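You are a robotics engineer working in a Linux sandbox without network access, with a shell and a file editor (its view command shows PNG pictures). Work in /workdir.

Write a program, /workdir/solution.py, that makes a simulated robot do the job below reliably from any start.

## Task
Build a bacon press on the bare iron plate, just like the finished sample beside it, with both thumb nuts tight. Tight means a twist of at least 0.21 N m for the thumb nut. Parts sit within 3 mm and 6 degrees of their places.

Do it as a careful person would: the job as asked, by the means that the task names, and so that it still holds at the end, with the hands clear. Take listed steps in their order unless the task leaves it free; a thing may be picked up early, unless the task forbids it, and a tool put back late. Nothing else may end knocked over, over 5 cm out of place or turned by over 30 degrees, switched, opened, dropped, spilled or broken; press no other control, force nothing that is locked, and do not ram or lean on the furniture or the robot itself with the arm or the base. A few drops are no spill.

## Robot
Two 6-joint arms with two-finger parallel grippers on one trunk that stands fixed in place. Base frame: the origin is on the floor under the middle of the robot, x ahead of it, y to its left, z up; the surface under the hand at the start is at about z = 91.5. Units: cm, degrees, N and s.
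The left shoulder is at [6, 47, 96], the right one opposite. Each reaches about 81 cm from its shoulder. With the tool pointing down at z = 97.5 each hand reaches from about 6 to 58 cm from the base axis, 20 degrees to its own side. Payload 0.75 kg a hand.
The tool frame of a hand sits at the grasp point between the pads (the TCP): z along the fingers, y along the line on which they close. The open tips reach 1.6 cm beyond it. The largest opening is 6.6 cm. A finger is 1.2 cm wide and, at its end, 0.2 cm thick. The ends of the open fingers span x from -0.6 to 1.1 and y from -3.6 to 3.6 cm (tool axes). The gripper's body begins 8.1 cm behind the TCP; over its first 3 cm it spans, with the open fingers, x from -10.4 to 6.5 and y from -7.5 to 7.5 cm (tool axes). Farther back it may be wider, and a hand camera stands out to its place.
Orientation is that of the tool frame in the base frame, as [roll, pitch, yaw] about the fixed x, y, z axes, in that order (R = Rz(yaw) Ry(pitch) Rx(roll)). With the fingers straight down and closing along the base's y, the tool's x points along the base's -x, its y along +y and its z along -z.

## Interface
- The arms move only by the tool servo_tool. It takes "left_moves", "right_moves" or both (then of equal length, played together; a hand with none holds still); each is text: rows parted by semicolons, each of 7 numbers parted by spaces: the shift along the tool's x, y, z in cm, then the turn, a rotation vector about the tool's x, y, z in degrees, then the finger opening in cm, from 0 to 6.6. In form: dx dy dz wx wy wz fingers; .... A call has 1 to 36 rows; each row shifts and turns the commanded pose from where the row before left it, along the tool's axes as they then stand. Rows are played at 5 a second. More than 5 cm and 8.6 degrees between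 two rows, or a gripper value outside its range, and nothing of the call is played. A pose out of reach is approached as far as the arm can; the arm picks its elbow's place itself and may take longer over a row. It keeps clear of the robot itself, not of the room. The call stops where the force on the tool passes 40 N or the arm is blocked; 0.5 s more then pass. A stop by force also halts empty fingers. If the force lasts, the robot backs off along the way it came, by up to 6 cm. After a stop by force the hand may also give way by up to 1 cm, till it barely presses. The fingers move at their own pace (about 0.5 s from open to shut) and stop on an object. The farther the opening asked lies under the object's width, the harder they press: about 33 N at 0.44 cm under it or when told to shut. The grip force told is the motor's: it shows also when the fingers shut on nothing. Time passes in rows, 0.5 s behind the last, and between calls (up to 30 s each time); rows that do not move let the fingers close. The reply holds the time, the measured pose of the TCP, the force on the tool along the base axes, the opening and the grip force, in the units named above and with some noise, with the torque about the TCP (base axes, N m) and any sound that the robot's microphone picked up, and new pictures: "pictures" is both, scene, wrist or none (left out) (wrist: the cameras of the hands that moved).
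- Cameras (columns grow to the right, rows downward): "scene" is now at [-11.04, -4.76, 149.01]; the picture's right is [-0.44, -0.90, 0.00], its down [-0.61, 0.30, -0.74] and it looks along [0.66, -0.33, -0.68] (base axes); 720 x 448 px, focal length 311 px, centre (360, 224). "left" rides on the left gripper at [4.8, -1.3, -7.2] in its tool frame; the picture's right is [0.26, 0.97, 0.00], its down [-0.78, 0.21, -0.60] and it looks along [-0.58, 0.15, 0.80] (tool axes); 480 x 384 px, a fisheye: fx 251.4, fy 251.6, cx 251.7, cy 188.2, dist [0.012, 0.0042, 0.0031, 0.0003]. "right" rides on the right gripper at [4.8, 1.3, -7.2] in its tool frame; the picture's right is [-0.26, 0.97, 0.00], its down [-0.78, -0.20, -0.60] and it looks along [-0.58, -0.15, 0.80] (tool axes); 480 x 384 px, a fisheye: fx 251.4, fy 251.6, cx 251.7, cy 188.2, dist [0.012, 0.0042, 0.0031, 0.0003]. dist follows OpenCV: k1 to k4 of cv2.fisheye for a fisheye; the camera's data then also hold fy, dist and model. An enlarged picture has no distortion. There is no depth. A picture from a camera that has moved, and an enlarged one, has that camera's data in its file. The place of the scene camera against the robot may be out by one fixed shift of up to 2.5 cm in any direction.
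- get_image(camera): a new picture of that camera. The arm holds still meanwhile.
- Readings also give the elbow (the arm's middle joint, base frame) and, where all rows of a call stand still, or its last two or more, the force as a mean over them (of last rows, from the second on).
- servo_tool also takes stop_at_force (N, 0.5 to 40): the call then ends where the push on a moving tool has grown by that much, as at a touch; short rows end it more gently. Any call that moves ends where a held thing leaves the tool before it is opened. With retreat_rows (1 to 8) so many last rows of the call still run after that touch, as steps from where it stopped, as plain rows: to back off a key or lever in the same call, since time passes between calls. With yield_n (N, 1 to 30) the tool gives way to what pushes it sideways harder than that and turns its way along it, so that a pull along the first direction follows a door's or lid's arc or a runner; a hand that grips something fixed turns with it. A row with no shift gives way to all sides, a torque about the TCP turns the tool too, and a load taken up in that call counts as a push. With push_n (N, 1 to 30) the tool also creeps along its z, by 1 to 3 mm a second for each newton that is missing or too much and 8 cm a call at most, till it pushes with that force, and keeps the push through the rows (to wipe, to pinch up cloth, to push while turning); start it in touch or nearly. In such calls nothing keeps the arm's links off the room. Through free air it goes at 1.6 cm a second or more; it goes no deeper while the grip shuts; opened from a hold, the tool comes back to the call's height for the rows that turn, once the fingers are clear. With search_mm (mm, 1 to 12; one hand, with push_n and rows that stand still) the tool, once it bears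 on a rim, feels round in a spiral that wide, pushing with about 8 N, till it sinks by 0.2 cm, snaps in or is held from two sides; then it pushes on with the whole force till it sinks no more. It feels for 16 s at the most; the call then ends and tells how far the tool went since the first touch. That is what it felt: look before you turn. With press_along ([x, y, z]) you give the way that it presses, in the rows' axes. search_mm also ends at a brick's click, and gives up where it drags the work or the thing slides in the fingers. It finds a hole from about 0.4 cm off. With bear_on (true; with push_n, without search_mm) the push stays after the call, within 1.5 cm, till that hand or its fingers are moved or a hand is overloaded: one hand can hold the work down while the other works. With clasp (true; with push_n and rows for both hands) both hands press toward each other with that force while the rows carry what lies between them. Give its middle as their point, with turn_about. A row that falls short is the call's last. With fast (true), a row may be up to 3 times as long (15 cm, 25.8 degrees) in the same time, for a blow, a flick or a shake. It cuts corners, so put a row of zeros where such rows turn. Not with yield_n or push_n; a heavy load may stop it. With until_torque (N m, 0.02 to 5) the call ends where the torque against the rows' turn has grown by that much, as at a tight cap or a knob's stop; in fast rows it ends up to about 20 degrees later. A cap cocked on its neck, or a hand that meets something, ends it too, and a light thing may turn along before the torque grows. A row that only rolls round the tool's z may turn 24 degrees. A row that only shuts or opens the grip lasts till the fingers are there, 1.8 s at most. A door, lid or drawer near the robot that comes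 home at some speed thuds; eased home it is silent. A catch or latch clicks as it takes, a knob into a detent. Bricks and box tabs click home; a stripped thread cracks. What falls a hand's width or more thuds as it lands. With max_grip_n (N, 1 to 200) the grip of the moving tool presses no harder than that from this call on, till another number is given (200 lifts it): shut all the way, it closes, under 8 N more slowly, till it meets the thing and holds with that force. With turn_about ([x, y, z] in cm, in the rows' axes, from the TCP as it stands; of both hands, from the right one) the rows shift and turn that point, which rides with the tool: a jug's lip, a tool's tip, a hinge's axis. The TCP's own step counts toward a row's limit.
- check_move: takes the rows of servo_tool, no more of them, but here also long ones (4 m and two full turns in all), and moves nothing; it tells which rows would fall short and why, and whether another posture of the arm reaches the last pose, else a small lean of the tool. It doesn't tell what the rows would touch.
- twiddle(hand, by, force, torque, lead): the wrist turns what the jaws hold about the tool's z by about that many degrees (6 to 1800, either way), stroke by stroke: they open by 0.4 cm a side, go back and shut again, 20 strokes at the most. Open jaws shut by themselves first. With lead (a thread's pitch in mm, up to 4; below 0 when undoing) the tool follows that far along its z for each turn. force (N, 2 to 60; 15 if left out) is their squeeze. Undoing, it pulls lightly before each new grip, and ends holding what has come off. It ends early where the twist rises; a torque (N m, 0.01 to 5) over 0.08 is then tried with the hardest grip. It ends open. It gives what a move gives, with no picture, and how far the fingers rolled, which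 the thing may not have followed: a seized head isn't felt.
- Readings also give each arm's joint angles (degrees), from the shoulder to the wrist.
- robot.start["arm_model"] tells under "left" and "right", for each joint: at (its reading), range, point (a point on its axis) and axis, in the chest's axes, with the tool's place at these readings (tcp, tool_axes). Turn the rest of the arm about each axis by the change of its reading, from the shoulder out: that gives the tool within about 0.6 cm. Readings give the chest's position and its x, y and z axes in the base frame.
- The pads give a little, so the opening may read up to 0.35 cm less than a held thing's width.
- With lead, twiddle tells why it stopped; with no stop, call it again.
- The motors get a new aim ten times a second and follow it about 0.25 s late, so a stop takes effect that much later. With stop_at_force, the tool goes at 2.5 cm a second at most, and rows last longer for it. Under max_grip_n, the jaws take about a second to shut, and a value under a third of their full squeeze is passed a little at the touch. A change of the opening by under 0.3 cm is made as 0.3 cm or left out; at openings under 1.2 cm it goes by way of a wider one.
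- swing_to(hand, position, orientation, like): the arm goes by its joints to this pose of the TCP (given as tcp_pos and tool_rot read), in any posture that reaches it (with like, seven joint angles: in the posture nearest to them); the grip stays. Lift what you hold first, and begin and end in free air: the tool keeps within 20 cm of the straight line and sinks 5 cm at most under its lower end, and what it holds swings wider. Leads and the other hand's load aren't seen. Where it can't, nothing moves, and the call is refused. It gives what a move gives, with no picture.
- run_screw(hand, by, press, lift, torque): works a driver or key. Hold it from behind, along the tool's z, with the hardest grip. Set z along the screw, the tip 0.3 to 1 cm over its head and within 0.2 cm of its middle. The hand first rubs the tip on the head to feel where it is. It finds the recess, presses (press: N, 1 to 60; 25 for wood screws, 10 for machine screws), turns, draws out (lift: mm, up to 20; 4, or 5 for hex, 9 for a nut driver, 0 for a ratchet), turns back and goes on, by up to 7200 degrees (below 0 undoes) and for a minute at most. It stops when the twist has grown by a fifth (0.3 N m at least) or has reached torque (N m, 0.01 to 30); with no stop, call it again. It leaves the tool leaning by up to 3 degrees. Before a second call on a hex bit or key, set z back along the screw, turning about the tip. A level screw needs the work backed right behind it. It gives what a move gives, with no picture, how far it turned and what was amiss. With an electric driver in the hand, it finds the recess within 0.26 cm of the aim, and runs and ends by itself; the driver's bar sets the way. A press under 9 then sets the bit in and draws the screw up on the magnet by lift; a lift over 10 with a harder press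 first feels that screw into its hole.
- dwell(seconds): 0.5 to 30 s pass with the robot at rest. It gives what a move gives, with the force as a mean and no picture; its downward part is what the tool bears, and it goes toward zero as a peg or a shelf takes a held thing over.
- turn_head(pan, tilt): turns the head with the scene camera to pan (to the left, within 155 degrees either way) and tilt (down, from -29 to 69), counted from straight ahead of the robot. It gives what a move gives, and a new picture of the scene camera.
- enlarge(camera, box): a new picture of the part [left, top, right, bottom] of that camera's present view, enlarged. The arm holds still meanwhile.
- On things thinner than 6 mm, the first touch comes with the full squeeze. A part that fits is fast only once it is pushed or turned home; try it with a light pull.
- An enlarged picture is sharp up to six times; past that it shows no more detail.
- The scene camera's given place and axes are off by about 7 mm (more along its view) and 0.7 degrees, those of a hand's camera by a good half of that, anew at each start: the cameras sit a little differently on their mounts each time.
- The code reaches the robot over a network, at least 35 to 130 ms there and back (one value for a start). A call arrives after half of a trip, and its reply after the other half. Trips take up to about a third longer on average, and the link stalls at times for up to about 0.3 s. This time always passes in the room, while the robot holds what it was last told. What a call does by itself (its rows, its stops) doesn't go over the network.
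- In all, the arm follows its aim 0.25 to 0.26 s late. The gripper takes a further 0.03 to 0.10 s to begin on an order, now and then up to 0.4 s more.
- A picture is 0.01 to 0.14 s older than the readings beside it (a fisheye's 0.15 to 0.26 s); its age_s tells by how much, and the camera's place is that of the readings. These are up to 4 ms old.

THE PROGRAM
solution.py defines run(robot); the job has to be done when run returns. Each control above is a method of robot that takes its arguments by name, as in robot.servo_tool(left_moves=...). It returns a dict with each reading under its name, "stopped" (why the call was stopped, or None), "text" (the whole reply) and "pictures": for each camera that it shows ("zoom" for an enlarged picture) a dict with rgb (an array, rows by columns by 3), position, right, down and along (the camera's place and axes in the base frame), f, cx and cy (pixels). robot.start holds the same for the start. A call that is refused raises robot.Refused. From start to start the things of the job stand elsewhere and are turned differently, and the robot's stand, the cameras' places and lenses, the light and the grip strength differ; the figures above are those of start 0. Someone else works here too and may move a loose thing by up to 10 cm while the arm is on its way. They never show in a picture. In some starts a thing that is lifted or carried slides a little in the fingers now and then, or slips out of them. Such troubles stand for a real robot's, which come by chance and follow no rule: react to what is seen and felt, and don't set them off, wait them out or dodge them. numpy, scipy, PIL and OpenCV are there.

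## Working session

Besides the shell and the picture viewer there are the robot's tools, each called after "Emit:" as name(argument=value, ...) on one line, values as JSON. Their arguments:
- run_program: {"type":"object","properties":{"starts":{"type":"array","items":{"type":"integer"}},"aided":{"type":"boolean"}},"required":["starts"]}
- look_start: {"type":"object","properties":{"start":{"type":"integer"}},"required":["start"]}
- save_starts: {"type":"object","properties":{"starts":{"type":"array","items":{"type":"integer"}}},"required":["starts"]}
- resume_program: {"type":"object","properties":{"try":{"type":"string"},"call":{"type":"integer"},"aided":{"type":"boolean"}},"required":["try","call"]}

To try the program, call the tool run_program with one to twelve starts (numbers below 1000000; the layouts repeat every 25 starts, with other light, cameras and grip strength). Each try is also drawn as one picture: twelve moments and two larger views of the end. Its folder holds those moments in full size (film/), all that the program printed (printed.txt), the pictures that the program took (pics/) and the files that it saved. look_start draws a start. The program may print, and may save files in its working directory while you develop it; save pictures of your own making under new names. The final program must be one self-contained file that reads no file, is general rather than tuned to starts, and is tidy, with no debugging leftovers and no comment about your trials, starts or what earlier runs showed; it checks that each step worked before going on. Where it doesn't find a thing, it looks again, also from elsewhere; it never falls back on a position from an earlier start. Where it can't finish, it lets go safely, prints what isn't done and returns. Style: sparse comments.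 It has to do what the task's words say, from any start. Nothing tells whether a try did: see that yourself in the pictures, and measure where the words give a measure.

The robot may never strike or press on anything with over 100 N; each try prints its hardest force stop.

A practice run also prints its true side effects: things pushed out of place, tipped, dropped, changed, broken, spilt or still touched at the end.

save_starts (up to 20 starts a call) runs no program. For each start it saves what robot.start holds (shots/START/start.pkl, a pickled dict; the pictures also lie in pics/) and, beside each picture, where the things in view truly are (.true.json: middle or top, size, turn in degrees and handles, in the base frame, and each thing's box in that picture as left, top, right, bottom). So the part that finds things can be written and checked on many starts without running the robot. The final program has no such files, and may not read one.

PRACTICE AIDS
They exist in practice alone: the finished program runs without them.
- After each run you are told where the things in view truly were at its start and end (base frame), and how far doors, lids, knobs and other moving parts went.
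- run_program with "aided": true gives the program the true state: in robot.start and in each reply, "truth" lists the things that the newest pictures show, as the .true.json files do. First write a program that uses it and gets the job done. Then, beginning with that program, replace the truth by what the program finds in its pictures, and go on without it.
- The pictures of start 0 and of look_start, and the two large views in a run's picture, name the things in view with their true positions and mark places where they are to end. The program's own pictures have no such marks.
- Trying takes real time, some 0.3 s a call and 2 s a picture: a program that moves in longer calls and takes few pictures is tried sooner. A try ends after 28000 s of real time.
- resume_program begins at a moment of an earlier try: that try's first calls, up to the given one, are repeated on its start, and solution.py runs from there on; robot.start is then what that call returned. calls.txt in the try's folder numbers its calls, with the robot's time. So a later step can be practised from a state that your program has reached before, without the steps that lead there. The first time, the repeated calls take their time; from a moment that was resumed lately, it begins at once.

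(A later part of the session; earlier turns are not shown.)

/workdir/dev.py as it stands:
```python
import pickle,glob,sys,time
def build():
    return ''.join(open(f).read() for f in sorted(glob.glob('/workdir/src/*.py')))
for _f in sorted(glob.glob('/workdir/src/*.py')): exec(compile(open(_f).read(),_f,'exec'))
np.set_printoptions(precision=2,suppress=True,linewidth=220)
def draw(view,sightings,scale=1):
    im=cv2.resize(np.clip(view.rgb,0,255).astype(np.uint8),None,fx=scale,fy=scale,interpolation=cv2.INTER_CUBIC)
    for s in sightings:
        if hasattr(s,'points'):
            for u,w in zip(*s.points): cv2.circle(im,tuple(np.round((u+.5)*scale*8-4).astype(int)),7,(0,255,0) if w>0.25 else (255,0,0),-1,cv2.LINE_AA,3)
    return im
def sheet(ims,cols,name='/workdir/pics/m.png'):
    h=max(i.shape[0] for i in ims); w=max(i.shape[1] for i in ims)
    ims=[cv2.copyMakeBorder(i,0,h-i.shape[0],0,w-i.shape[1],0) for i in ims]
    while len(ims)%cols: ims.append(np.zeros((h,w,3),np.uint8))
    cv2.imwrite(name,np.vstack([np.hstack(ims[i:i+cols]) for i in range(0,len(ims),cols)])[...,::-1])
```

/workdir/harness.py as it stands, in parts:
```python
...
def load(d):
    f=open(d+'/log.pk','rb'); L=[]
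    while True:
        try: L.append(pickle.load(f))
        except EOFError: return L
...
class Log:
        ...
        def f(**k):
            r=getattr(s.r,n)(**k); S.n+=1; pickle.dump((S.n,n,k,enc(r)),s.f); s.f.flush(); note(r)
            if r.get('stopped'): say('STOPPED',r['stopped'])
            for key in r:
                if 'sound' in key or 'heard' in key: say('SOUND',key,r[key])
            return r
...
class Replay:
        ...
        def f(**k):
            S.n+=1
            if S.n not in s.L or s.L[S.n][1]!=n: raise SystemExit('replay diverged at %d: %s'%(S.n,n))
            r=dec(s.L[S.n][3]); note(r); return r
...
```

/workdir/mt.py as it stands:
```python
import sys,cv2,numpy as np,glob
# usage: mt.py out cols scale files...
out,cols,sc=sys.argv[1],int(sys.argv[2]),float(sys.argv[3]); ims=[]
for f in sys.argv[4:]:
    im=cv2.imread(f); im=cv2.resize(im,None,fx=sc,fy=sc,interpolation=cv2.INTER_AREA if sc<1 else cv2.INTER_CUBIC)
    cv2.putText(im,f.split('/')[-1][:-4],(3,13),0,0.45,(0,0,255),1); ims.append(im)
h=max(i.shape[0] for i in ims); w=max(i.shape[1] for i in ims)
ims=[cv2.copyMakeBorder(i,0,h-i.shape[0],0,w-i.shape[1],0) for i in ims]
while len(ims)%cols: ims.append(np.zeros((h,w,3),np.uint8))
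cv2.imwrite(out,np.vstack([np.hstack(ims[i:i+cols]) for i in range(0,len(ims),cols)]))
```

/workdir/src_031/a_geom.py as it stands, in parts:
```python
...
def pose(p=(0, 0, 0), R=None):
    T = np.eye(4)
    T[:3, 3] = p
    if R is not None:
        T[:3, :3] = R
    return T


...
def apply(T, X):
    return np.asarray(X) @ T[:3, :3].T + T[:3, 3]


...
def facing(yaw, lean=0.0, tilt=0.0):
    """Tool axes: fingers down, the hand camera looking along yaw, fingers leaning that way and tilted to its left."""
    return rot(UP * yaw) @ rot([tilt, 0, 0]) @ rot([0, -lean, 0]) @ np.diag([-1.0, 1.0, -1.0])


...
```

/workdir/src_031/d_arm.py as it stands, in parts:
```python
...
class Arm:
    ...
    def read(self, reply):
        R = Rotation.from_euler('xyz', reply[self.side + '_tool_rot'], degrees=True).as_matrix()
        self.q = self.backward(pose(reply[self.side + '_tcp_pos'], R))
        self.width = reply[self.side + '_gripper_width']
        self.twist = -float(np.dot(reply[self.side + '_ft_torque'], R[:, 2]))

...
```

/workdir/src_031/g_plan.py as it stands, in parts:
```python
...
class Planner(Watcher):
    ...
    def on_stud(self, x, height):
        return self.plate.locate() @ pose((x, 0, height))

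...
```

```bash
cd /workdir; awk '$1>=168 && $1<=177' runs/032_start89/dev.txt | cut -c1-220; awk '$1>=183 && $1<=193' runs/032_start75/dev.txt | cut -c1-220;  awk '/DROP/{n++} n>=1' runs/032_start83/dev.txt | grep -B12 -m1 "force on the tool" | cut -c1-220; ls runs/032_start96/o02[23]*; python3 mt.py pics/m.png 3 1 runs/032_start89/s0170_weight.jpg runs/032_start89/s0172_weight.jpg runs/032_start75/s0187_weight.jpg runs/032_start96/s0234_weight.jpg runs/032_start96/s0240_weight.jpg runs/032_start86/s0146_weight.jpg
```

```text
 168 264.0 survey 0.7s real 704 plate[ 44.9 -24.5] sample[58.6 12.7] spacer[33.8  4.5] spacer[ 41.6 -43.9] shield[34.7 16. ] ferrule[ 61.9 -19.3] ferrule[ 34.9 -27.8] grip[ 54.2 -44.1] nut[ 34.6 -15.4] nut[37.7 -6.4]
 168 264.0   offsets [ 0.38  0.45 -0.86 -1.01 -3.15  1.91] [ 0.16  0.25 -0.83 -0.2  -1.91  1.19] scene [-0.18  1.78  2.55] plate true [ 43.3 -24.3  96.9] err [ 1.57 -0.22  0.05] yaw 0.1 tilt 0/0.0
 168 264.0 plan_mount weight[ 47.5 -21.8] -> (4.59,weight[ 47.5 -21.8],(2.36,right,1.59,0.00,-0.00),(2.23,right,1.61,0.00,-0.00)) 0.2s
 168 264.0 take weight[ 47.5 -21.8] (2.36,right,1.59,0.00,-0.00)
 169 270.5  go r 20 [ 47.3  -21.15  98.23] miss [-0.13  0.17  0.19] [ 0.4  0.  -0.4 -0.4  0.5  0.2] F [5. 1. 6.] w 6.61
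 170 270.5  see weight OK 0.80 0.83 sd [0.24 0.25 0.33] d [-0.07 -0.15 -0.04] [ 0.  -0.7  0.5] true [ 46.3 -21.6  93.3] err [ 1.29 -0.21  0.05] yaw -0.6 tilt 0/1.2
 171 272.0  go r 2 [ 47.44 -21.06  95.62] miss [-0.11  0.37  0.12] [ 0.5  0.2 -0.6 -0.3  0.4  0.7] F [2. 3. 7.] w 6.61
 172 272.0  see weight OK 0.79 0.79 sd [0.09 0.08 0.14] d [-0.   -0.03 -0.02] [ 0.2 -0.3  0.1] true [ 46.3 -21.6  93.3] err [ 1.31 -0.21  0.04] yaw -0.6 tilt 0/0.9
 173 273.6  go r 3 [ 47.49 -21.01  95.24] miss [-0.09  0.43  0.66] [ 0.3 -0.6 -0.3  0.4 -0.  -0. ] F [12.  9. 18.] w 6.61
 174 274.9  go r 2 [ 47.63 -20.99  95.33] miss [0.05 0.47 0.74] [ 0.4 -0.6 -0.4  0.2 -0.3  0.4] F [13. 11. 22.] w 6.61
 175 276.2  go r 3 [ 47.66 -21.32  95.3 ] miss [0.07 0.12 0.72] [ 0.2 -0.9  0.  -0.3 -0.4  0.1] F [-12.  -5.   1.] w 6.61
 176 277.4  go r 2 [ 47.65 -21.34  95.3 ] miss [0.06 0.1  0.71] [ 0.1 -0.8 -0.1 -0.1 -0.1 -0. ] F [-14.  -5.   5.] w 6.61
 177 278.4 PRINT Setback: the fingers do not get down to the weight.
 177 278.4 recover
 183 274.0 survey 0.7s real 761 plate[ 43.4 -25.5] sample[58.2  1.8] spacer[ 40.5 -39.3] spacer[ 42.1 -46.1] shield[35.6  2.4] ferrule[ 61.  -35.5] ferrule[ 52.3 -45.5] grip[ 48.4 -54.3] nut[34.6 -9.8] nut[ 34.2 -25.3]
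 183 274.0   offsets [-0.12  0.68 -0.8  -2.4  -0.41 -4.17] [0. 0. 0. 0. 0. 0.] scene [-0.53  1.7   0.31] plate true [ 42.5 -24.9  96.9] err [ 0.91 -0.63  0.05] yaw -1.0 tilt 0/0.0
 183 274.0 plan_mount weight[ 43.4 -24.1] -> (4.54,weight[ 43.4 -24.1],(2.36,right,0.33,0.00,0.00),(2.18,right,1.45,0.00,-0.00)) 0.1s
 183 274.0 take weight[ 43.4 -24.1] (2.36,right,0.33,0.00,0.00)
 184 279.6  go r 16 [ 43.65 -23.9   98.92] miss [-0.09  0.09  0.7 ] [ 0.2 -0.7 -0.3 -0.2  0.4  0. ] F [10.  6.  4.] w 6.6
 185 279.6  see weight OK 0.80 0.83 sd [0.24 0.21 0.28] d [ 0.06  0.03 -0.09] [-0.1  0.  -0.1] true [ 42.8 -23.4  93.3] err [ 0.63 -0.69  0.21] yaw -1.2 tilt 180/0.4
 186 281.3  go r 3 [ 43.74 -23.84  95.68] miss [-0.03  0.12  0.02] [ 0.2 -0.1  0.1 -0.1 -0.3 -0. ] F [2. 2. 5.] w 6.6
 187 281.3  see weight OK 0.80 0.80 sd [0.09 0.07 0.13] d [ 0.02  0.   -0.02] [ 0.1 -0.  -0. ] true [ 42.8 -23.4  93.3] err [ 0.64 -0.68  0.2 ] yaw -1.2 tilt 180/0.3
 188 283.0  go r 3 [ 43.88 -23.78  95.21] miss [0.12 0.18 0.46] [ 0.1 -0.1 -0.7  0.   0.5  0. ] F [ 7.  4. 15.] w 6.6
 189 284.2  go r 2 [ 43.96 -23.71  95.2 ] miss [0.2  0.26 0.45] [ 0.1 -0.3 -0.4  0.1 -0.3 -0. ] F [11.  6. 17.] w 6.6
 190 285.4  go r 2 [ 43.86 -23.74  95.22] miss [0.09 0.22 0.47] [ 0.2 -0.7  0.1 -0.  -0.6  0.2] F [-9. -5.  3.] w 6.6
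 191 286.6  go r 2 [ 43.81 -23.77  95.21] miss [0.04 0.19 0.47] [ 0.1 -0.4 -0.3  0.2  0.1  0.1] F [-11.  -5.   6.] w 6.6
 193 293.2  grip 0.0 w 5.54 30.9 moved [-0.04  0.02  0.04]
 193 293.2 PRINT Setback: the fingers missed the weight.
 193 293.2 recover
 188 281.8 plan_mount weight[ 39.9 -27.4] -> (2.55,weight[ 39.9 -27.4],(0.31,right,1.56,0.00,-0.00),(2.24,right,1.56,0.00,-0.00)) 0.1s
 188 281.8 take weight[ 39.9 -27.4] (0.31,right,1.56,0.00,-0.00)
 189 288.2  go r 21 [ 37.46 -26.5   97.76] miss [-0.1   0.47  0.38] [ 0.9 -0.2 -0.3 -0.6  0.   0.4] F [-0.  1.  5.] w 6.54
 190 288.2  see weight FAIL 0.32 0.62 sd [0.27 0.28 0.3 ] d [0. 0. 0.] [0. 0. 0.] true [ 37.2 -28.9  92.1] err [2.41 1.51 1.11] yaw 0.1 tilt 180/27.4
 191 288.2  see weight OK 0.52 0.50 sd [0.88 0.9  0.44] d [-1.53  2.17 -0.37] [ 1.   0.1 -0.3] true [ 37.2 -28.9  92.1] err [1.06 0.35 0.44] yaw 0.0 tilt 180/27.3
 192 290.0  go r 3 [ 36.23 -28.02  96.91] miss [0.02 0.16 0.2 ] [ 0.4 -0.1 -0.1 -0.5  0.   0.3] F [8. 8. 1.] w 6.54
 193 290.0  see weight OK 0.60 0.77 sd [0.12 0.08 0.14] d [ 0.06 -0.   -0.21] [ 1.2 -0.5  0.1] true [ 37.2 -28.9  92.1] err [1.25 0.41 0.45] yaw 0.4 tilt 180/26.4
 194 291.4  go r 2 [ 37.22 -28.01  94.65] miss [-0.31  0.15  0.15] [ 0.3 -0.5  0.2  0.5  0.1 -0.6] F [-5.  2. 10.] w 6.61
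 195 291.4  see weight OK 0.57 0.75 sd [0.1  0.07 0.11] d [ 0.02  0.04 -0.11] [ 0.8 -0.1  0.1] true [ 37.2 -28.9  92.1] err [1.29 0.4  0.44] yaw 0.4 tilt 180/25.7
 196 293.2  go r 4 [ 37.36 -28.    93.8 ] miss [-0.61  0.16  0.12] [ 0.8 -0.8  0.5  0.2  0.5 -0.3] F [-15.   2.  18.] w 6.61
 197 294.4  go r 2 [ 37.39 -28.    93.63] miss [-0.58  0.17 -0.04] [ 0.8 -0.3  0.3  0.2  0.8 -0.1] F [-33. -11.  12.] w 6.61
 198 295.5  go r 2 [ 37.39 -27.99  93.33] miss [-0.57  0.18 -0.35] [ 0.6  0.1  0.4  0.6  0.5 -0. ] F [-21.   2.  24.] w 6.61
 199 296.7  STOPPED stopped in row 3 (right hand): the force on the tool passed its limit at 40 N (the readings are from after the stop); the commanded pose is now the measured one
runs/032_start96/o0231.jpg
```

View /workdir/pics/m.png

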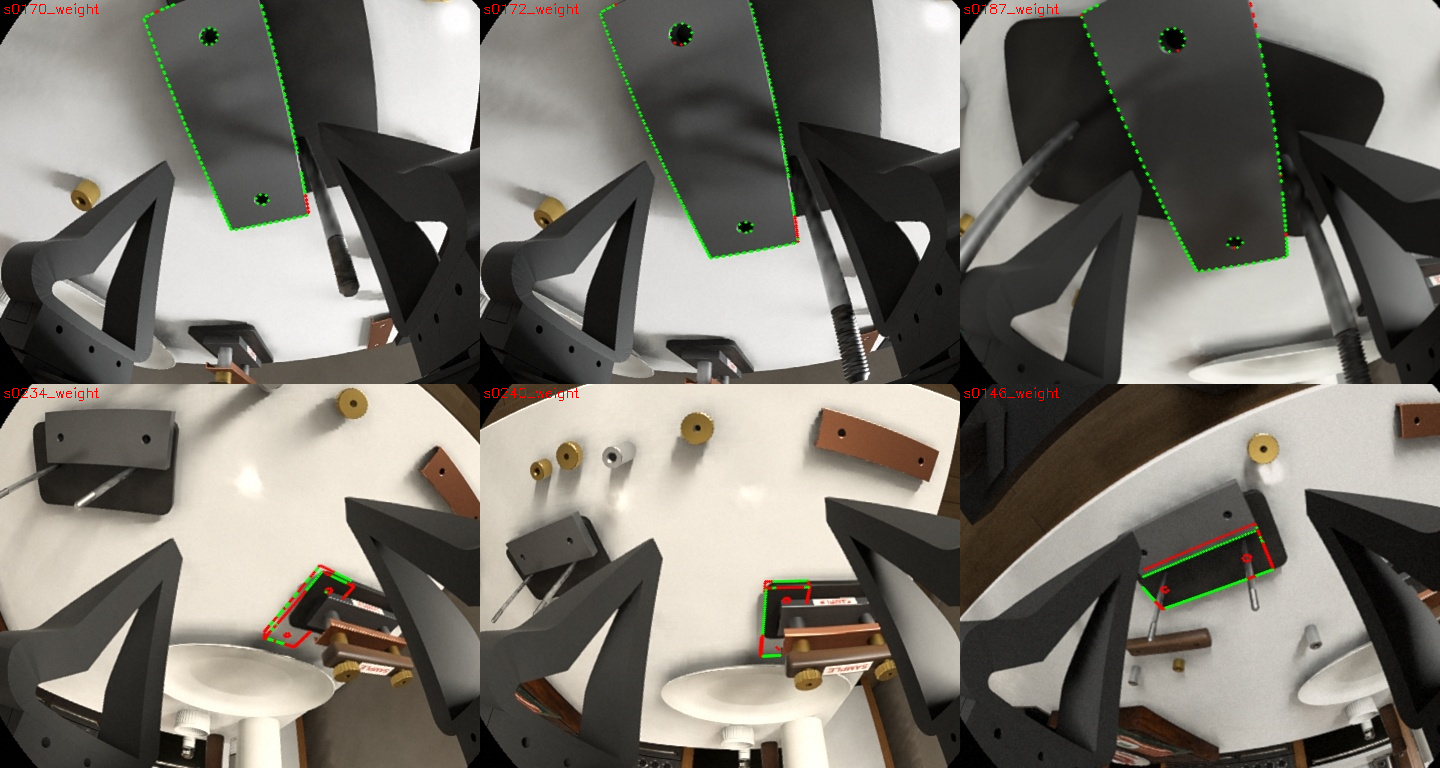

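```bash
cd /workdir; cat > t31.py <<'E'
from harness import *
import re
for d in sys.argv[1:]:
    lines=open(d+'/dev.txt').read().split('\n'); cks=sorted(int(f[2:6]) for f in os.listdir(d) if f.startswith('ck')); seen=set()
    for i,l in enumerate(lines):
        m=re.match(r' *(\d+) +[\d.]+ +take weight\[.*\] \([\d.]+,right,([-\d.]+),([-\d.]+),([-\d.]+)\)',l)
        if not m: continue
        n=int(m[1]); B=pickle.load(open(d+'/ck%04d.pk'%max(c for c in cks if c<n),'rb'))[1]; go=None
        for k in lines[i+1:]:
            if ' go r' in k: go=k
            if 'grip 0.0' in k or 'PRINT' in k: break
        if not go: continue
        v=[np.array(x.split(),float) for x in re.findall(r'\[([^\]]*)\]',go)]; T=pose(v[0],facing(*map(float,m.groups()[1:])))
        tips=[apply(inv(T),B.on_stud(x,STUD_TOP)[:3,3]) for x in (-STUD_X,STUD_X)]; tips=[t for t in tips if abs(t[1])<8 and -11<t[0]<7]
        if tips and (key:=tuple(np.round(tips[0]/1.5))) not in seen: seen.add(key); print(d[5:],n,'miss z %.2f'%v[1][2],*[t.round(1) for t in tips],k[11:50])
E
python3 t31.py runs/030_start* runs/032_start*; grep survey runs/032_start96/dev.txt | sed -n '1p;12,16p' | cut -c1-120; python3 mt.py pics/m.png 1 1 runs/032_start96/o0231.jpg
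```

```text
030_start1 129 miss z -0.14 [-3.7  3.7 -7.9]  grip 0.0 w 5.19 25.9 moved [ 0.02 -0. 
030_start1 172 miss z -0.08 [ 0.3 -6.7 -8. ] [-8.2 -2.6 -8. ]  grip 0.0 w 5.19 26.1 moved [ 0.02 -0.0
030_start1 783 miss z 0.99 [ 3.  -2.8 -6.3] [-6.5 -2.7 -6.4]  PRINT Setback: the fingers do not get 
030_start1 811 miss z -0.00 [ 6.2 -3.1 -7.6] [-3.3 -3.2 -7.6]   grip 0.0 w 0.0 19.5 moved [-0.28  0.1
030_start10 208 miss z -0.03 [ 3.   5.7 -7.9] [ 5.2 -3.5 -7.9]  grip 0.0 w 5.2 20.9 moved [ 0.15 -0.25
030_start10 239 miss z 0.17 [ 4.5  6.8 -8.3] [-4.9  6.5 -8.3]  grip 0.0 w 5.18 21.5 moved [ 0.02 -0.0
030_start12 242 miss z 2.34 [-0.1 -4.7 -5.4] PRINT Setback: the right arm stopped (s
030_start12 299 miss z 2.47 [-0.3 -4.8 -1.9] PRINT Setback: the right arm stopped (s
030_start12 352 miss z 4.55 [-0.2 -4.8  0.2] PRINT Setback: the right arm stopped (s
030_start12 420 miss z 1.95 [-0.3 -5.  -2.5] PRINT Setback: the right arm stopped (s
030_start13 195 miss z -0.03 [-4.4 -3.4 -7.9] [ 5.1 -3.3 -7.9]  grip 0.0 w 5.16 33.0 moved [-0.09 -0.0
030_start13 276 miss z 0.06 [-3.8 -7.6 -8.3] [ 5.6 -7.4 -8.3]  grip 0.0 w 5.16 32.8 moved [ 0.02 -0.0
030_start4 195 miss z -0.07 [ 5.   4.7 -7.5] [-4.5  4.5 -7.5]  grip 0.0 w 5.28 33.0 moved [-0.03  0. 
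030_start9 167 miss z 0.05 [-4.  -7.  -9.5] [ 5.1 -7.3 -7.1]  grip 0.0 w 5.17 32.7 moved [ 0.03 -0.0
030_start9 198 miss z 0.00 [ 4.5  4.3 -7.4] [-4.9  3.9 -7.4]  grip 0.0 w 5.3 33.8 moved [-0.   -0.01
030_start9 228 miss z 1.94 [ 0.7 -5.2 -5.6] PRINT Setback: the right arm stopped (s
030_start9 271 miss z -0.05 [ 2.5  4.2 -7.7] [-7.   3.5 -7.7]   grip 0.0 w 5.2 33.2 moved [ 0.07 -0.0
032_start75 141 miss z 0.14 [-5.6  4.4 -7.6] [ 3.9  4.3 -7.6]  grip 0.0 w 5.18 30.9 moved [-0.01  0.0
032_start75 183 miss z 0.47 [ 3.  -5.8 -7.2] [-1.1  2.8 -7.2]  grip 0.0 w 5.54 30.9 moved [-0.04  0.0
032_start75 417 miss z 0.04 [ 4.5  5.1 -6.8]  grip 0.0 w 5.18 31.2 moved [-0.   -0.0
032_start76 122 miss z 0.16 [-4.1  6.4 -7.9] [ 5.4  6.2 -7.9]  grip 0.0 w 5.17 32.6 moved [-0.03 -0.0
032_start76 169 miss z 0.05 [-3.8 -6.9 -8.1]  grip 0.0 w 5.18 32.6 moved [-0.01  0.0
032_start79 188 miss z 0.13 [-0.8 -6.4 -8.8]  grip 0.0 w 5.17 33.2 moved [-0.05 -0.0
032_start79 217 miss z 0.14 [-0.3 -6.7 -8.5]  grip 0.0 w 5.17 33.8 moved [-0.01  0.0
032_start81 153 miss z 0.01 [ 5.5 -3.3 -7.6] [-4.  -3.3 -7.6]  grip 0.0 w 5.18 29.6 moved [ 0.04 -0.2
032_start86 123 miss z 0.16 [ 2.5  2.8 -7.5] [-7.   2.8 -7.5]  grip 0.0 w 5.18 33.1 moved [-0.03 -0.0
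032_start89 168 miss z 0.71 [-1.7  3.  -7.1] PRINT Setback: the fingers do not get d
032_start89 258 miss z 0.78 [-1.3  1.9 -7.1] PRINT Setback: the fingers do not get d
032_start90 205 miss z 0.02 [-9.4 -1.2 -8. ] [-3.6  6.3 -8. ]  grip 0.0 w 5.18 20.9 moved [ 0.02 -0. 
032_start90 312 miss z 0.30 [-2.2  6.9 -7.8] [-10.5   7.   -3.1]  grip 0.0 w 5.18 21.3 moved [-0.01 -0.0
032_start95 143 miss z 0.05 [ 6.1  7.  -8.1] [-3.4  6.9 -8.1]  grip 0.0 w 5.16 33.1 moved [ 0.02  0. 
032_start95 169 miss z -0.04 [ 2.6 -7.  -8.3] [-6.9 -6.1 -8.3]  grip 0.0 w 5.16 33.2 moved [ 0.   -0.0
032_start96 212 miss z -0.01 [ 2.2 -7.9 -8.3] [-7.3 -7.5 -8.3]  grip 0.0 w 5.18 28.4 moved [ 0.    0. 
032_start97 234 miss z -0.08 [-6.6  3.9 -7.8] [ 2.9  3.7 -7.8]  grip 0.0 w 5.17 33.3 moved [ 0.14 -0.0
032_start99 209 miss z 0.23 [-4.  -5.7 -9.1] [ 5.2 -5.8 -6.6]  grip 0.0 w 5.17 30.2 moved [-0.01 -0.0
   6   3.8 survey 1.2s real 18 plate[ 48.2 -18.2] sample[58.3  1.3] weight[47.3  4.5] spacer[ 59.6 -24.3] spacer[ 37.2 -
 172 248.9 survey 0.7s real 684 plate[ 50.2 -33.7] sample[58.7  1.9] weight[ 42.2 -37.9] spacer[ 60.3 -23.6] spacer[ 37.
 190 275.6 survey 0.8s real 723 plate[ 50.2 -33.7] sample[58.7  1.9] weight? spacer[ 60.3 -23.6] spacer[ 37.7 -19.7] shi
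 199 291.3  survey 0.5s real 754 weight[ 43.1 -37.9]
 204 296.3 survey 0.6s real 764 plate[ 50.2 -33.7] sample[58.7  1.9] weight[ 44.1 -37.9] spacer[ 60.2 -23.6] spacer[ 37.
 212 303.9 survey 0.6s real 786 plate[ 50.2 -33.7] sample[58.7  1.9] spacer[ 60.2 -23.6] spacer[ 37.6 -19.7] shield[37.3
```

View /workdir/pics/m.png

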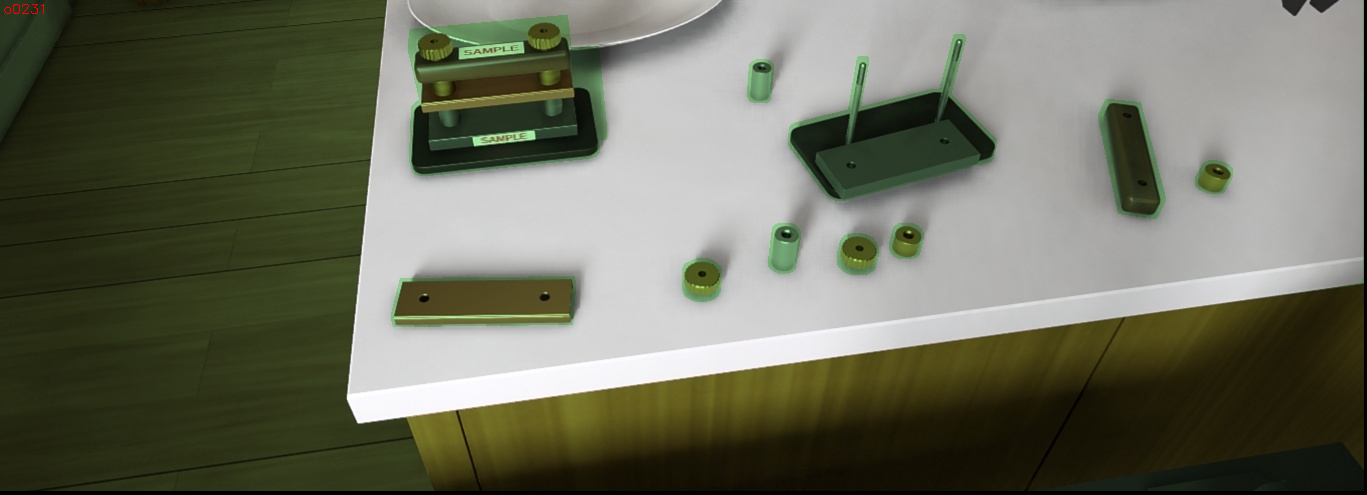

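```bash
cd /workdir; awk '$1>=153 && $1<=188' runs/032_start83/dev.txt | grep -vE " go |see (nut|grip|spacer|ferrule|shield|plate)|offsets" | cut -c1-200; for s in 81 97 90; do echo == $s; awk '/DROP/{n++} n>=1' runs/032_start$s/dev.txt | grep -E "DROP|PRINT|IDENT| take | drag | pull |put_down|plan_drag|plan_right" | cut -c1-170 | head -24; done
```

```text
 153 235.9   grip 6.6 w 6.57 0.0 moved [ 0.    0.01 -0.  ]
 155 237.2  see weight OK 0.84 0.76 sd [0.84 0.82 0.85] d [0.18 0.45 0.02] [ 0.6 -0.2 -0.2] true [ 43.8 -59.5  92.1] err [ 0.36 -0.42  0.  ] yaw 0.1 tilt 0/0.0
 160 241.4 survey 0.7s real 665 plate[ 46.8 -27.9] sample[62.9  7.5] weight[ 44.2 -59.7] spacer[ 60.1 -13.6] spacer[ 54.  -48.2] shield[40.7 10.5] ferrule[ 46.  -48.1] ferrule[ 39.1 -17.5] grip[ 59.  
 160 241.4 plan_mount weight[ 44.2 -59.7] -> (2.38,weight[ 44.2 -59.7],(0.14,right,-0.79,0.00,0.00),(2.24,right,1.57,0.00,-0.00)) 0.1s
 160 241.4 take weight[ 44.2 -59.7] (0.14,right,-0.79,0.00,0.00)
 162 246.2  see weight OK 0.83 0.80 sd [0.59 0.44 0.25] d [-0.05 -0.27 -0.01] [ 0.  -0.1 -0.2] true [ 43.8 -59.5  92.1] err [ 0.26 -0.29 -0.  ] yaw -0.1 tilt 0/0.0
 164 247.6  see weight OK 0.82 0.77 sd [0.08 0.07 0.13] d [ 0.02 -0.04 -0.02] [ 0.2 -0.  -0. ] true [ 43.8 -59.5  92.1] err [ 0.23 -0.32 -0.  ] yaw -0.0 tilt 0/0.0
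 166 250.7  grip 0.0 w 5.17 31.5 moved [-0.1  -0.12 -0.01]
 168 252.2  see weight OK 0.87 0.64 sd [0.15 0.15 0.35] d [0.09 0.02 0.02] [ 0.1 -0.   0. ] true [ 43.8 -59.6  94.7] err [ 0.21 -0.19  0.07] yaw 0.1 tilt 0/0.4
 168 252.2 mount weight[ 44.  -59.8] 0 1.20 (2.24,right,1.57,0.00,-0.00)
 171 266.3  grip 5.97 w 5.97 0.1 moved [-0.    0.03 -0.  ]
 172 267.5  grip 0.0 w 0.0 24.2 moved [-0.01 -0.    0.04]
 173 267.5  DROP weight [1.31 0.63 0.  ] 0 [([0.9, 7.5, 1.3], 164, 0)]
 173 267.5 PRINT Setback: dropped.
 173 267.5 recover
 174 268.5  grip 1.6 w 1.6 0.0 moved [-0.01  0.    0.03]
 180 273.6 survey 0.9s real 721 plate[ 46.7 -27.9] sample[62.9  7.4] weight[ 40.  -27.1] spacer[ 60.1 -13.6] spacer[ 53.9 -48.2] shield[40.7 10.5] ferrule[ 45.9 -48.1] ferrule[ 39.1 -17.5] grip[ 58.9 
 180 273.6 examine weight[ 40.  -27.1]
 182 277.8  look_around right -> True 0.9s
 183 277.8  see weight OK 0.68 1.00 sd [0.79 0.79 0.44] d [0.01 0.   0.03] [-1.1 -0.5  0.1] true [ 39.3 -27.   92.8] err [ 0.31 -0.39  0.41] yaw -0.9 tilt 164/27.4
 183 277.8  IDENT weight {'weight': '0.69/1.00', 'lying weight': '0.36/1.00'} true [ 39.3 -27.   92.8] err [ 0.31 -0.39  0.41] yaw -0.9 tilt 164/27.4
 188 281.8 survey 0.6s real 742 plate[ 46.7 -27.9] sample[62.9  7.4] spacer[ 60.1 -13.7] spacer[ 54.  -48.2] shield[40.7 10.5] ferrule[ 46.  -48.1] ferrule[ 39.1 -17.5] grip[ 58.9 -28.3] nut[ 50.1 -54
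 188 281.8 plan_mount weight[ 39.9 -27.4] -> (2.55,weight[ 39.9 -27.4],(0.31,right,1.56,0.00,-0.00),(2.24,right,1.56,0.00,-0.00)) 0.1s
 188 281.8 take weight[ 39.9 -27.4] (0.31,right,1.56,0.00,-0.00)
== 81
 125 217.6  DROP weight [-0.19  3.42  0.  ] 0 [([0.4, 3.7, 1.8], 0, 0)]
 125 217.6 PRINT Setback: dropped.
 148 249.6  IDENT weight {'weight': '0.68/1.00', 'lying weight': '0.49/0.59'} true [ 42.5 -27.6  93.3] err [ 0.3  -0.3   0.49] yaw -0.1 tilt 0/2.0
 153 254.2 take weight[ 42.8 -27.9] (2.82,right,1.59,0.00,-0.00)
 168 278.7  DROP weight [-0.35 -2.35  0.  ] 0 [([-0.2, -3.1, 3.8], 90, 4)]
 168 278.7 PRINT Setback: dropped.
 178 290.4  IDENT lying weight {'weight': '0.54/0.88', 'lying weight': '0.75/0.86'} true [ 49.2 -28.2  95.3] err [ 0.34 -0.27 -1.64] yaw -1.0 tilt 90/1.4
 183 294.9 plan_righting lying weight[ 49.6 -28.5] -> (10.31,(1.85,right,1.64,0.00,-0.00),T[ 50.  -56.   91.5],(6.20,right,-0.00,0.00,-0.52)) 1.6s
 183 294.9 take lying weight[ 49.6 -28.5] (1.85,right,1.64,0.00,-0.00)
 193 310.2 put_down T[ 50.  -56.   91.5] (6.20,right,-0.00,0.00,-0.52) True
 208 333.6  IDENT weight {'weight': '0.75/1.00', 'lying weight': '0.51/1.00'} true [ 49.4 -53.8  92.1] err [ 0.39 -0.51  0.  ] yaw -0.7 tilt 0/0.0
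 213 337.1 take weight[ 49.9 -54.3] (0.05,right,0.01,0.00,-0.00)
 259 395.1 PRINT Giving up: experiment over
 259 395.1 PRINT Not done: mounting a spacer, mounting a spacer, mounting a shield, mounting a ferrule, mounting a ferrule, mounting a grip, mounting a nut, mounting a nu
== 97
 153 224.8  DROP weight [ 0.98 -1.7   0.  ] 0 [([2.5, -8.6, 0.6], 180, -2)]
 153 224.8 PRINT Setback: dropped.
 162 235.0  IDENT weight {'weight': '0.65/1.00', 'lying weight': '0.44/1.00'} true [ 46.6 -17.8  92.1] err [0.06 0.39 0.  ] yaw -0.0 tilt 180/0.0
 167 239.2 drag weight[ 46.7 -17.3]
 167 239.2  plan_drag weight[ 46.7 -17.3] -> (7.18,(3.43,right,1.60,0.00,-0.00),5.50,[ 2. -4.  0.]) 1.5s
 185 267.2  IDENT weight {'weight': '0.72/0.96', 'lying weight': '0.49/0.91'} true [ 48.3 -21.3  92.1] err [0.1  0.36 0.  ] yaw -0.0 tilt 180/0.0
 190 271.6 take weight[ 48.5 -20.9] (0.54,right,1.60,0.00,-0.00)
 206 298.4  DROP weight [2.1  3.74 0.  ] 0 [([1.7, 3.7, 1.8], 180, 0)]
 206 298.4 PRINT Setback: dropped.
 229 329.0  IDENT weight {'weight': '0.65/1.00', 'lying weight': '0.36/1.00'} true [ 34.4 -19.6  93.3] err [-0.09  0.24  0.45] yaw -0.1 tilt 180/2.1
 234 333.4 take weight[ 34.3 -19.4] (2.55,right,-1.50,0.00,0.00)
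 302 412.1 PRINT Giving up: experiment over
 302 412.1 PRINT Not done: mounting a spacer, mounting a spacer, mounting a shield, mounting a ferrule, mounting a ferrule, mounting a grip, mounting a nut, mounting a nu
== 90
 114 173.9  DROP weight [ 1.69 -0.89  0.  ] 30 [([2.2, 1.3, 1.8], 0, 55)]
 114 173.9 PRINT Setback: dropped.
 138 208.1  IDENT weight {'weight': '0.74/0.87', 'lying weight': '0.42/0.87'} true [ 43.7 -25.4  93.3] err [ 0.59 -0.46 -0.04] yaw -1.0 tilt 0/1.6
 143 212.2 drag weight[ 44.3 -25.8]
 143 212.2  plan_drag weight[ 44.3 -25.8] -> None 0.6s
 143 212.2  take spacer[ 41.8 -43.9] (0.00,right,0.09,0.00,0.00)
 151 225.0  put_down T[ 40.  -64.   91.5] (0.00,right,-0.46,0.00,0.00) False
 163 240.5 drag weight[ 44.3 -25.9]
 163 240.5  plan_drag weight[ 44.3 -25.9] -> None 0.6s
 163 240.5 take ferrule[ 34.8 -25.2] (1.70,right,2.74,0.00,-0.00)
 171 256.2 put_down T[ 42.  -44.   91.5] (0.00,right,0.08,0.00,0.00) False
 183 272.9 drag weight[ 44.3 -25.9]
 183 272.9  plan_drag weight[ 44.3 -25.9] -> (4.02,(2.53,right,-0.51,0.26,0.00),5.50,[-6.  0.  0.]) 1.3s
 200 298.8  IDENT weight {'weight': '0.74/1.00', 'lying weight': '0.33/1.00'} true [ 37.8 -25.6  93. ] err [ 0.6  -0.44  0.08] yaw -1.3 tilt 8/8.9
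 205 303.2 take weight[ 38.5 -26. ] (1.12,right,-0.53,0.00,0.00)
 218 328.8  DROP weight [-0.63 -2.66  0.  ] 0 [([-0.1, -2.4, 1.8], 0, 0)]
 218 328.8 PRINT Setback: dropped.
 242 361.8  IDENT weight {'weight': '0.73/0.86', 'lying weight': '0.53/0.76'} true [ 47.7 -27.2  93.3] err [ 0.69 -0.63  0.03] yaw -0.2 tilt 0/2.1
 247 366.0 drag weight[ 48.4 -27.8]
 247 366.0  plan_drag weight[ 48.4 -27.8] -> (5.32,(3.27,right,1.69,0.26,-0.00),-5.50,[ 4. -2.  0.]) 2.2s
 264 395.3  IDENT weight {'weight': '0.77/0.91', 'lying weight': '0.49/0.97'} true [ 51.5 -28.7  92.8] err [ 0.61 -0.57  0.07] yaw -1.4 tilt 16/17.1
 269 399.4 take grip[ 60.3 -23.7] (5.00,right,1.83,0.00,-0.26)
 280 415.4 put_down T[ 54.  -48.   91.5] (0.12,right,0.39,0.00,-0.00) False
 292 430.6 take spacer[ 49.3 -42. ] (0.00,right,0.12,0.00,0.00)
```

```bash
cd /workdir && wc -l src/*.py && diff -r src src_031 && echo same; cat final.py; cat solution.py; cat ed.py; cat drops.py; cat harness.py
```

```text
   239 src/a_geom.py
   162 src/b_vision.py
    91 src/c_belief.py
   269 src/d_arm.py
   136 src/e_survey.py
   241 src/f_watch.py
   314 src/g_plan.py
   271 src/h_build.py
   271 src/i_build.py
  1994 total
same
import glob
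s=''.join(open(f).read() for f in sorted(glob.glob('/workdir/src/*.py')))
a='        self.points = U + N * (A @ move)[:, None], fit[n, best]\n'; assert a in s
open('/workdir/solution.py','w').write(s.replace(a,''))
import sys; sys.path.insert(0,'/workdir')
from drops import *
def run(robot):
    saboteur(robot,['weight']*2,1); main(robot)
def sub(f,a,b):
    f='/workdir/src/'+f; s=open(f).read(); assert s.count(a)==1,(f,a,s.count(a)); open(f,'w').write(s.replace(a,b))
def cut(f,a,b,new):
    f='/workdir/src/'+f; s=open(f).read(); i=s.index(a); j=s.index(b,i+1) if b else len(s); open(f,'w').write(s[:i]+new+s[j:])
# practice only: lets parts fall near the plate on purpose, to exercise the recovery
from harness import *
def saboteur(robot,todo,until):
    rng=np.random.default_rng(int(robot.start['pictures']['scene']['rgb'].sum())+len(todo)); todo=list(todo); thread=Builder.thread
    def bad(self,part,x,yaw):
        if part.name not in todo: return thread(self,part,x,yaw)
        todo.remove(part.name); arm=self.right
        for _ in range(50):
            off=np.r_[rng.uniform(-3,3),rng.choice([-1,1])*rng.uniform(0.5,5.5),0]*(0.6 if part.shape.small else 1); turn=rng.choice([0,0,1])*rng.uniform(-60,60)*DEG
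            T=self.setting(part,self.on_stud(x,HOVER)@pose(off,about_z(turn)),yaw)
            if arm.reaches(T,3,arm.laden): break
        self.travel(arm,T); arm.grip(min(6.6,arm.width+0.8)); arm.grip(0.0)
        r=self.robot.get_image(camera='right'); cv2.imwrite('drop%04d.jpg'%S.n,r['pictures']['right']['rgb'][...,::-1])
        P=inv(self.plate.locate()); c=[t for t in S.truth if part.name in t['name']]
        say('DROP',part.name,off,int(turn/DEG),[(apply(P,t['centre']).round(1).tolist(),t['tilt'],int(wrap(t['yaw']*DEG-yaw_of(self.plate.locate()),np.pi)/DEG)) for t in c])
        raise Setback('dropped')
    Builder.thread=bad
    advance=Builder.advance
    def adv(self):
        if len(self.mounted)>=until: raise Hopeless('experiment over')
        return advance(self)
    Builder.advance=adv
# development wrapper: logs, overlays, truth comparisons, checkpoints
import dev, pickle, time, os, traceback, copy
from dev import *
class S: n=0; clock=0; truth={}; out=None; last=None; depth=0; t0=time.time(); B=None; pics=True; dir='.'
def say(*a):
    print('%4d %5.1f'%(S.n,S.clock),' '*S.depth+' '.join(str(x) for x in a),file=S.out,flush=True)
def enc(r):
    r=dict(r); r['pictures']={c:{**p,'rgb':cv2.imencode('.png',p['rgb'])[1]} for c,p in r.get('pictures',{}).items()}; return r
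def dec(r):
    r=dict(r); r['pictures']={c:{**p,'rgb':cv2.imdecode(p['rgb'],1)} for c,p in r.get('pictures',{}).items()}; return r
def load(d):
    f=open(d+'/log.pk','rb'); L=[]
    while True:
        try: L.append(pickle.load(f))
        except EOFError: return L
def note(r):
    S.clock=r.get('clock',S.clock); S.last=r
    if r.get('truth'): S.truth=r['truth']
class Log:
    def __init__(s,robot):
        s.r=robot; s.start=robot.start; s.Refused=robot.Refused; s.f=open('log.pk','wb'); pickle.dump((S.n,'start',{},enc(robot.start)),s.f); note(robot.start)
    def __getattr__(s,n):
        def f(**k):
            r=getattr(s.r,n)(**k); S.n+=1; pickle.dump((S.n,n,k,enc(r)),s.f); s.f.flush(); note(r)
            if r.get('stopped'): say('STOPPED',r['stopped'])
            for key in r:
                if 'sound' in key or 'heard' in key: say('SOUND',key,r[key])
            return r
        return f
class Replay:
    class Refused(Exception): pass
    def __init__(s,d):
        s.L={x[0]:x for x in load(d)}; s.start=dec(s.L[min(s.L)][3])
    def __getattr__(s,n):
        def f(**k):
            S.n+=1
            if S.n not in s.L or s.L[S.n][1]!=n: raise SystemExit('replay diverged at %d: %s'%(S.n,n))
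            r=dec(s.L[S.n][3]); note(r); return r
        return f
def err(thing):
    T=thing.locate(); c=[t for t in S.truth if thing.name in t['name']]
    if not c: return ''
    t=min(c,key=lambda t:np.linalg.norm(np.array(t['centre'][:2])-T[:2,3]))
    m=apply(T,[0,0,t['size'][2]/2])
    return 'true %s err %s%s tilt %s/%.1f'%(np.array(t['centre']),m-t['centre'],'' if thing.shape.round else ' yaw %.1f'%(wrap(yaw_of(T)-t['yaw']*DEG,np.pi)/DEG),t['tilt'],np.arccos(min(1,T[2,2]))/DEG)
def short(x):
    if isinstance(x,Arm): return x.side
    if isinstance(x,Thing): return x.kind+(str(x.xy.round(1)) if x.known else '?')
    if isinstance(x,np.ndarray) and x.shape==(4,4): return 'T%s'%x[:3,3].round(2)
    if isinstance(x,np.ndarray) and x.ndim==1 and len(x)>6: return str(x.round(2))
    if isinstance(x,(list,tuple)): return '('+','.join(short(y) for y in x[:7])+')'
    if isinstance(x,(float,np.floating)): return '%.2f'%x
    if callable(x): return 'f'
    return str(x)
def trace(cls,name,ret=False):
    f=getattr(cls,name)
    def g(self,*a,**k):
        if not ret: say(name,*[short(x) for x in a])
        S.depth+=1; t=time.process_time()
        try: r=f(self,*a,**k)
        finally: S.depth-=1
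        if ret: say(name,short(a[0]) if a else '','->',short(r),'%.1fs'%(time.process_time()-t))
        return r
    setattr(cls,name,g)
for n in 'drag calibrate take put_down shift_plate thread mount run_down let_go recover scout pull lower examine find_on_stud tighten'.split():
    if hasattr(Builder,n): trace(Builder,n)
for n in 'plan_drag look_around plan_mount plan_relay plan_righting hop seated wrench'.split(): trace(Builder,n,True)
_init=Sighting.__init__
def init(self,*a,**k): _init(self,*a,**k); S.sighting=self
Sighting.__init__=init
_sight=Watcher.sight
def sight(self,arm,view,thing,*a,**k):
    _,T,cov=self.expect(arm,thing); r=_sight(self,arm,view,thing,*a,**k); s=S.sighting; d=between(T,s.T); _,T2,_=self.expect(arm,thing); e=between(T,T2)
    if s.score>0 or not a: say('see',thing.kind,'OK' if r else 'FAIL','%.2f %.2f'%(s.score,s.seen),'sd',np.sqrt(np.diag(cov)[:3]),'d',e[:3],(e[3:]/DEG).round(1),err(thing))
    if S.pics and s.score>0: cv2.imwrite(S.dir+'/s%04d_%s.jpg'%(S.n,thing.kind),draw(view,[s])[...,::-1])
    return r
Watcher.sight=sight
_fing=Watcher.look_at_fingers
def fing(self,arm):
    r=_fing(self,arm); d=between(arm.told_mount,self.belief.value[arm.mount]); say('fingers %.2f'%S.sighting.score,arm.told_mount[:3,:3]@d[:3],d[3:]/DEG); return r
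Watcher.look_at_fingers=fing
_search=Watcher.search
def search(self,view,things,*a,**k):
    t=time.process_time(); r=_search(self,view,things,*a,**k)
    say('survey %.1fs real %d'%(time.process_time()-t,time.time()-S.t0),' '.join(short(t) for t in things))
    say('  offsets',*[self.belief.value[a.offsets]/DEG for a in self.arms],'scene',between(self.told_head,self.belief.value['scene'])[:3],'plate',err(self.plate) if self.plate.known else '')
    im=np.clip(view.rgb,0,255).astype(np.uint8); im[~view.unclaimed]=im[~view.unclaimed]*[.7,1,.7]
    if S.pics: cv2.imwrite(S.dir+'/o%04d.jpg'%S.n,im[...,::-1])
    return r
Watcher.search=search
_follow=Arm.follow
def follow(self,path,*a,**k):
    try: return _follow(self,path,*a,**k)
    finally:
        T=self.locate(); say('go',self.side[0],len(path),T[:3,3],'miss',(T-self.locate(q=path[-1]))[:3,3],((self.q-path[-1])/DEG).round(1),'F',np.array(S.last.get(self.side+'_force',0)).round(0),'w',self.width)
Arm.follow=follow
_grip=Arm.grip
def grip(self,o,*a,**k):
    p=self.locate()[:3,3]; r=_grip(self,o,*a,**k); say('grip',o,'w',self.width,S.last.get(self.side+'_grasp_force'),'moved',self.locate()[:3,3]-p); return r
Arm.grip=grip
_print=print
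dev.print=lambda *a: (say('PRINT',*a),S.said.append(1),len(S.said)>6 and 'Setback' in a[0] or _print(str(a[0]).replace('the right arm stopped','r').replace('(right hand)','')[:90]))
S.said=[]
def checkpoint(B):
    keep=B.robot,B.overview
    B.robot=B.right.robot=B.left.robot=B.overview=None
    pickle.dump((S.n,B),open(S.dir+'/ck%04d.pk'%S.n,'wb'))
    B.robot,B.overview=keep; B.right.robot=B.left.robot=B.robot
def restore(f,robot):
    S.n,B=pickle.load(open(f,'rb')); B.robot=B.right.robot=B.left.robot=robot
    if not hasattr(B,'sought'):
        B.sought,B.setbacks,B.troubled,B.sample=[],0,False,B.things[1]
        for t in B.things+list(B.tips.values()): t.name=t.kind; t.doubtful=not t.known; t.__dict__.pop('shape',None)
    for a in B.arms: a.__dict__.setdefault('misses',0)
    B.troubled=False; B.__dict__.setdefault('relaid',[])
    if not hasattr(B,'due'): B.due,B.idle_twists,B.fixed=[-2,-1,-2,-1],[0.04],[B.plate]+list(B.tight)
    return B
_survey=Watcher.survey
def survey(self): checkpoint(self); return _survey(self)
Watcher.survey=survey
def main(robot,ck=None,body=None):
    S.out=open('dev.txt','w')
    if ck: S.n=int(ck[-7:-3])
    robot=Log(robot); B=restore(ck,robot) if ck else Builder(robot)
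    try:
        if body: body(B)
        else:
            try: B.work()
            except Hopeless as e: dev.print('Giving up: %s'%e)
            B.finish()
    except Exception:
        say(traceback.format_exc()); print(traceback.format_exc()[-160:])
    say('end real %d'%(time.time()-S.t0))
def offline(d,ck=None,body=None):
    S.out=sys.stdout; S.dir='/workdir/pics/off'; os.makedirs(S.dir,exist_ok=True); robot=Replay(d)
    B=restore(d+'/ck%04d.pk'%ck,robot) if ck else Builder(robot); S.B=B
    body(B) if body else B.work()
_roll=Arm.roll
def roll(self,*a,**k):
    r=_roll(self,*a,**k); say('roll %.1f order %.1f twist %.2f'%(self.q[5]/DEG,self.order[5]/DEG,self.twist),self.locate()[:3,3],'w',self.width,[(t['centre'],t['yaw'],t['tilt']) for t in S.truth if ('nut' in t['name'] or 'plate' in t['name']) and t['centre'][2]>96]); return r
Arm.roll=roll

_identify=Watcher.identify
def identify(self,arm,part):
    S.fits=[]; _i=Sighting.__init__
    def i2(s,view,shape,*a,**k): _i(s,view,shape,*a,**k); S.fits.append((next(k for k in SHAPES if SHAPES[k] is shape),s,view))
    Sighting.__init__=i2
    try: return _identify(self,arm,part)
    finally:
        Sighting.__init__=_i; best={}
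        for k,s,v in S.fits[:-1]:
            if k not in best or s.score>best[k].score: best[k]=s
        say('IDENT',part.kind,{k:'%.2f/%.2f'%(s.score,s.seen) for k,s in best.items()},err(part))
Watcher.identify=identify
_held=Handler.see_held
def held(self,arm,pushed=False):
    z=arm.held.locate()[2,3]-TABLE; r=_held(self,arm,pushed)
    if pushed: say('FELT',arm.held.kind,'%.2f seen %.2f'%(z,self.level(arm.held)))
    return r
Handler.see_held=held
```

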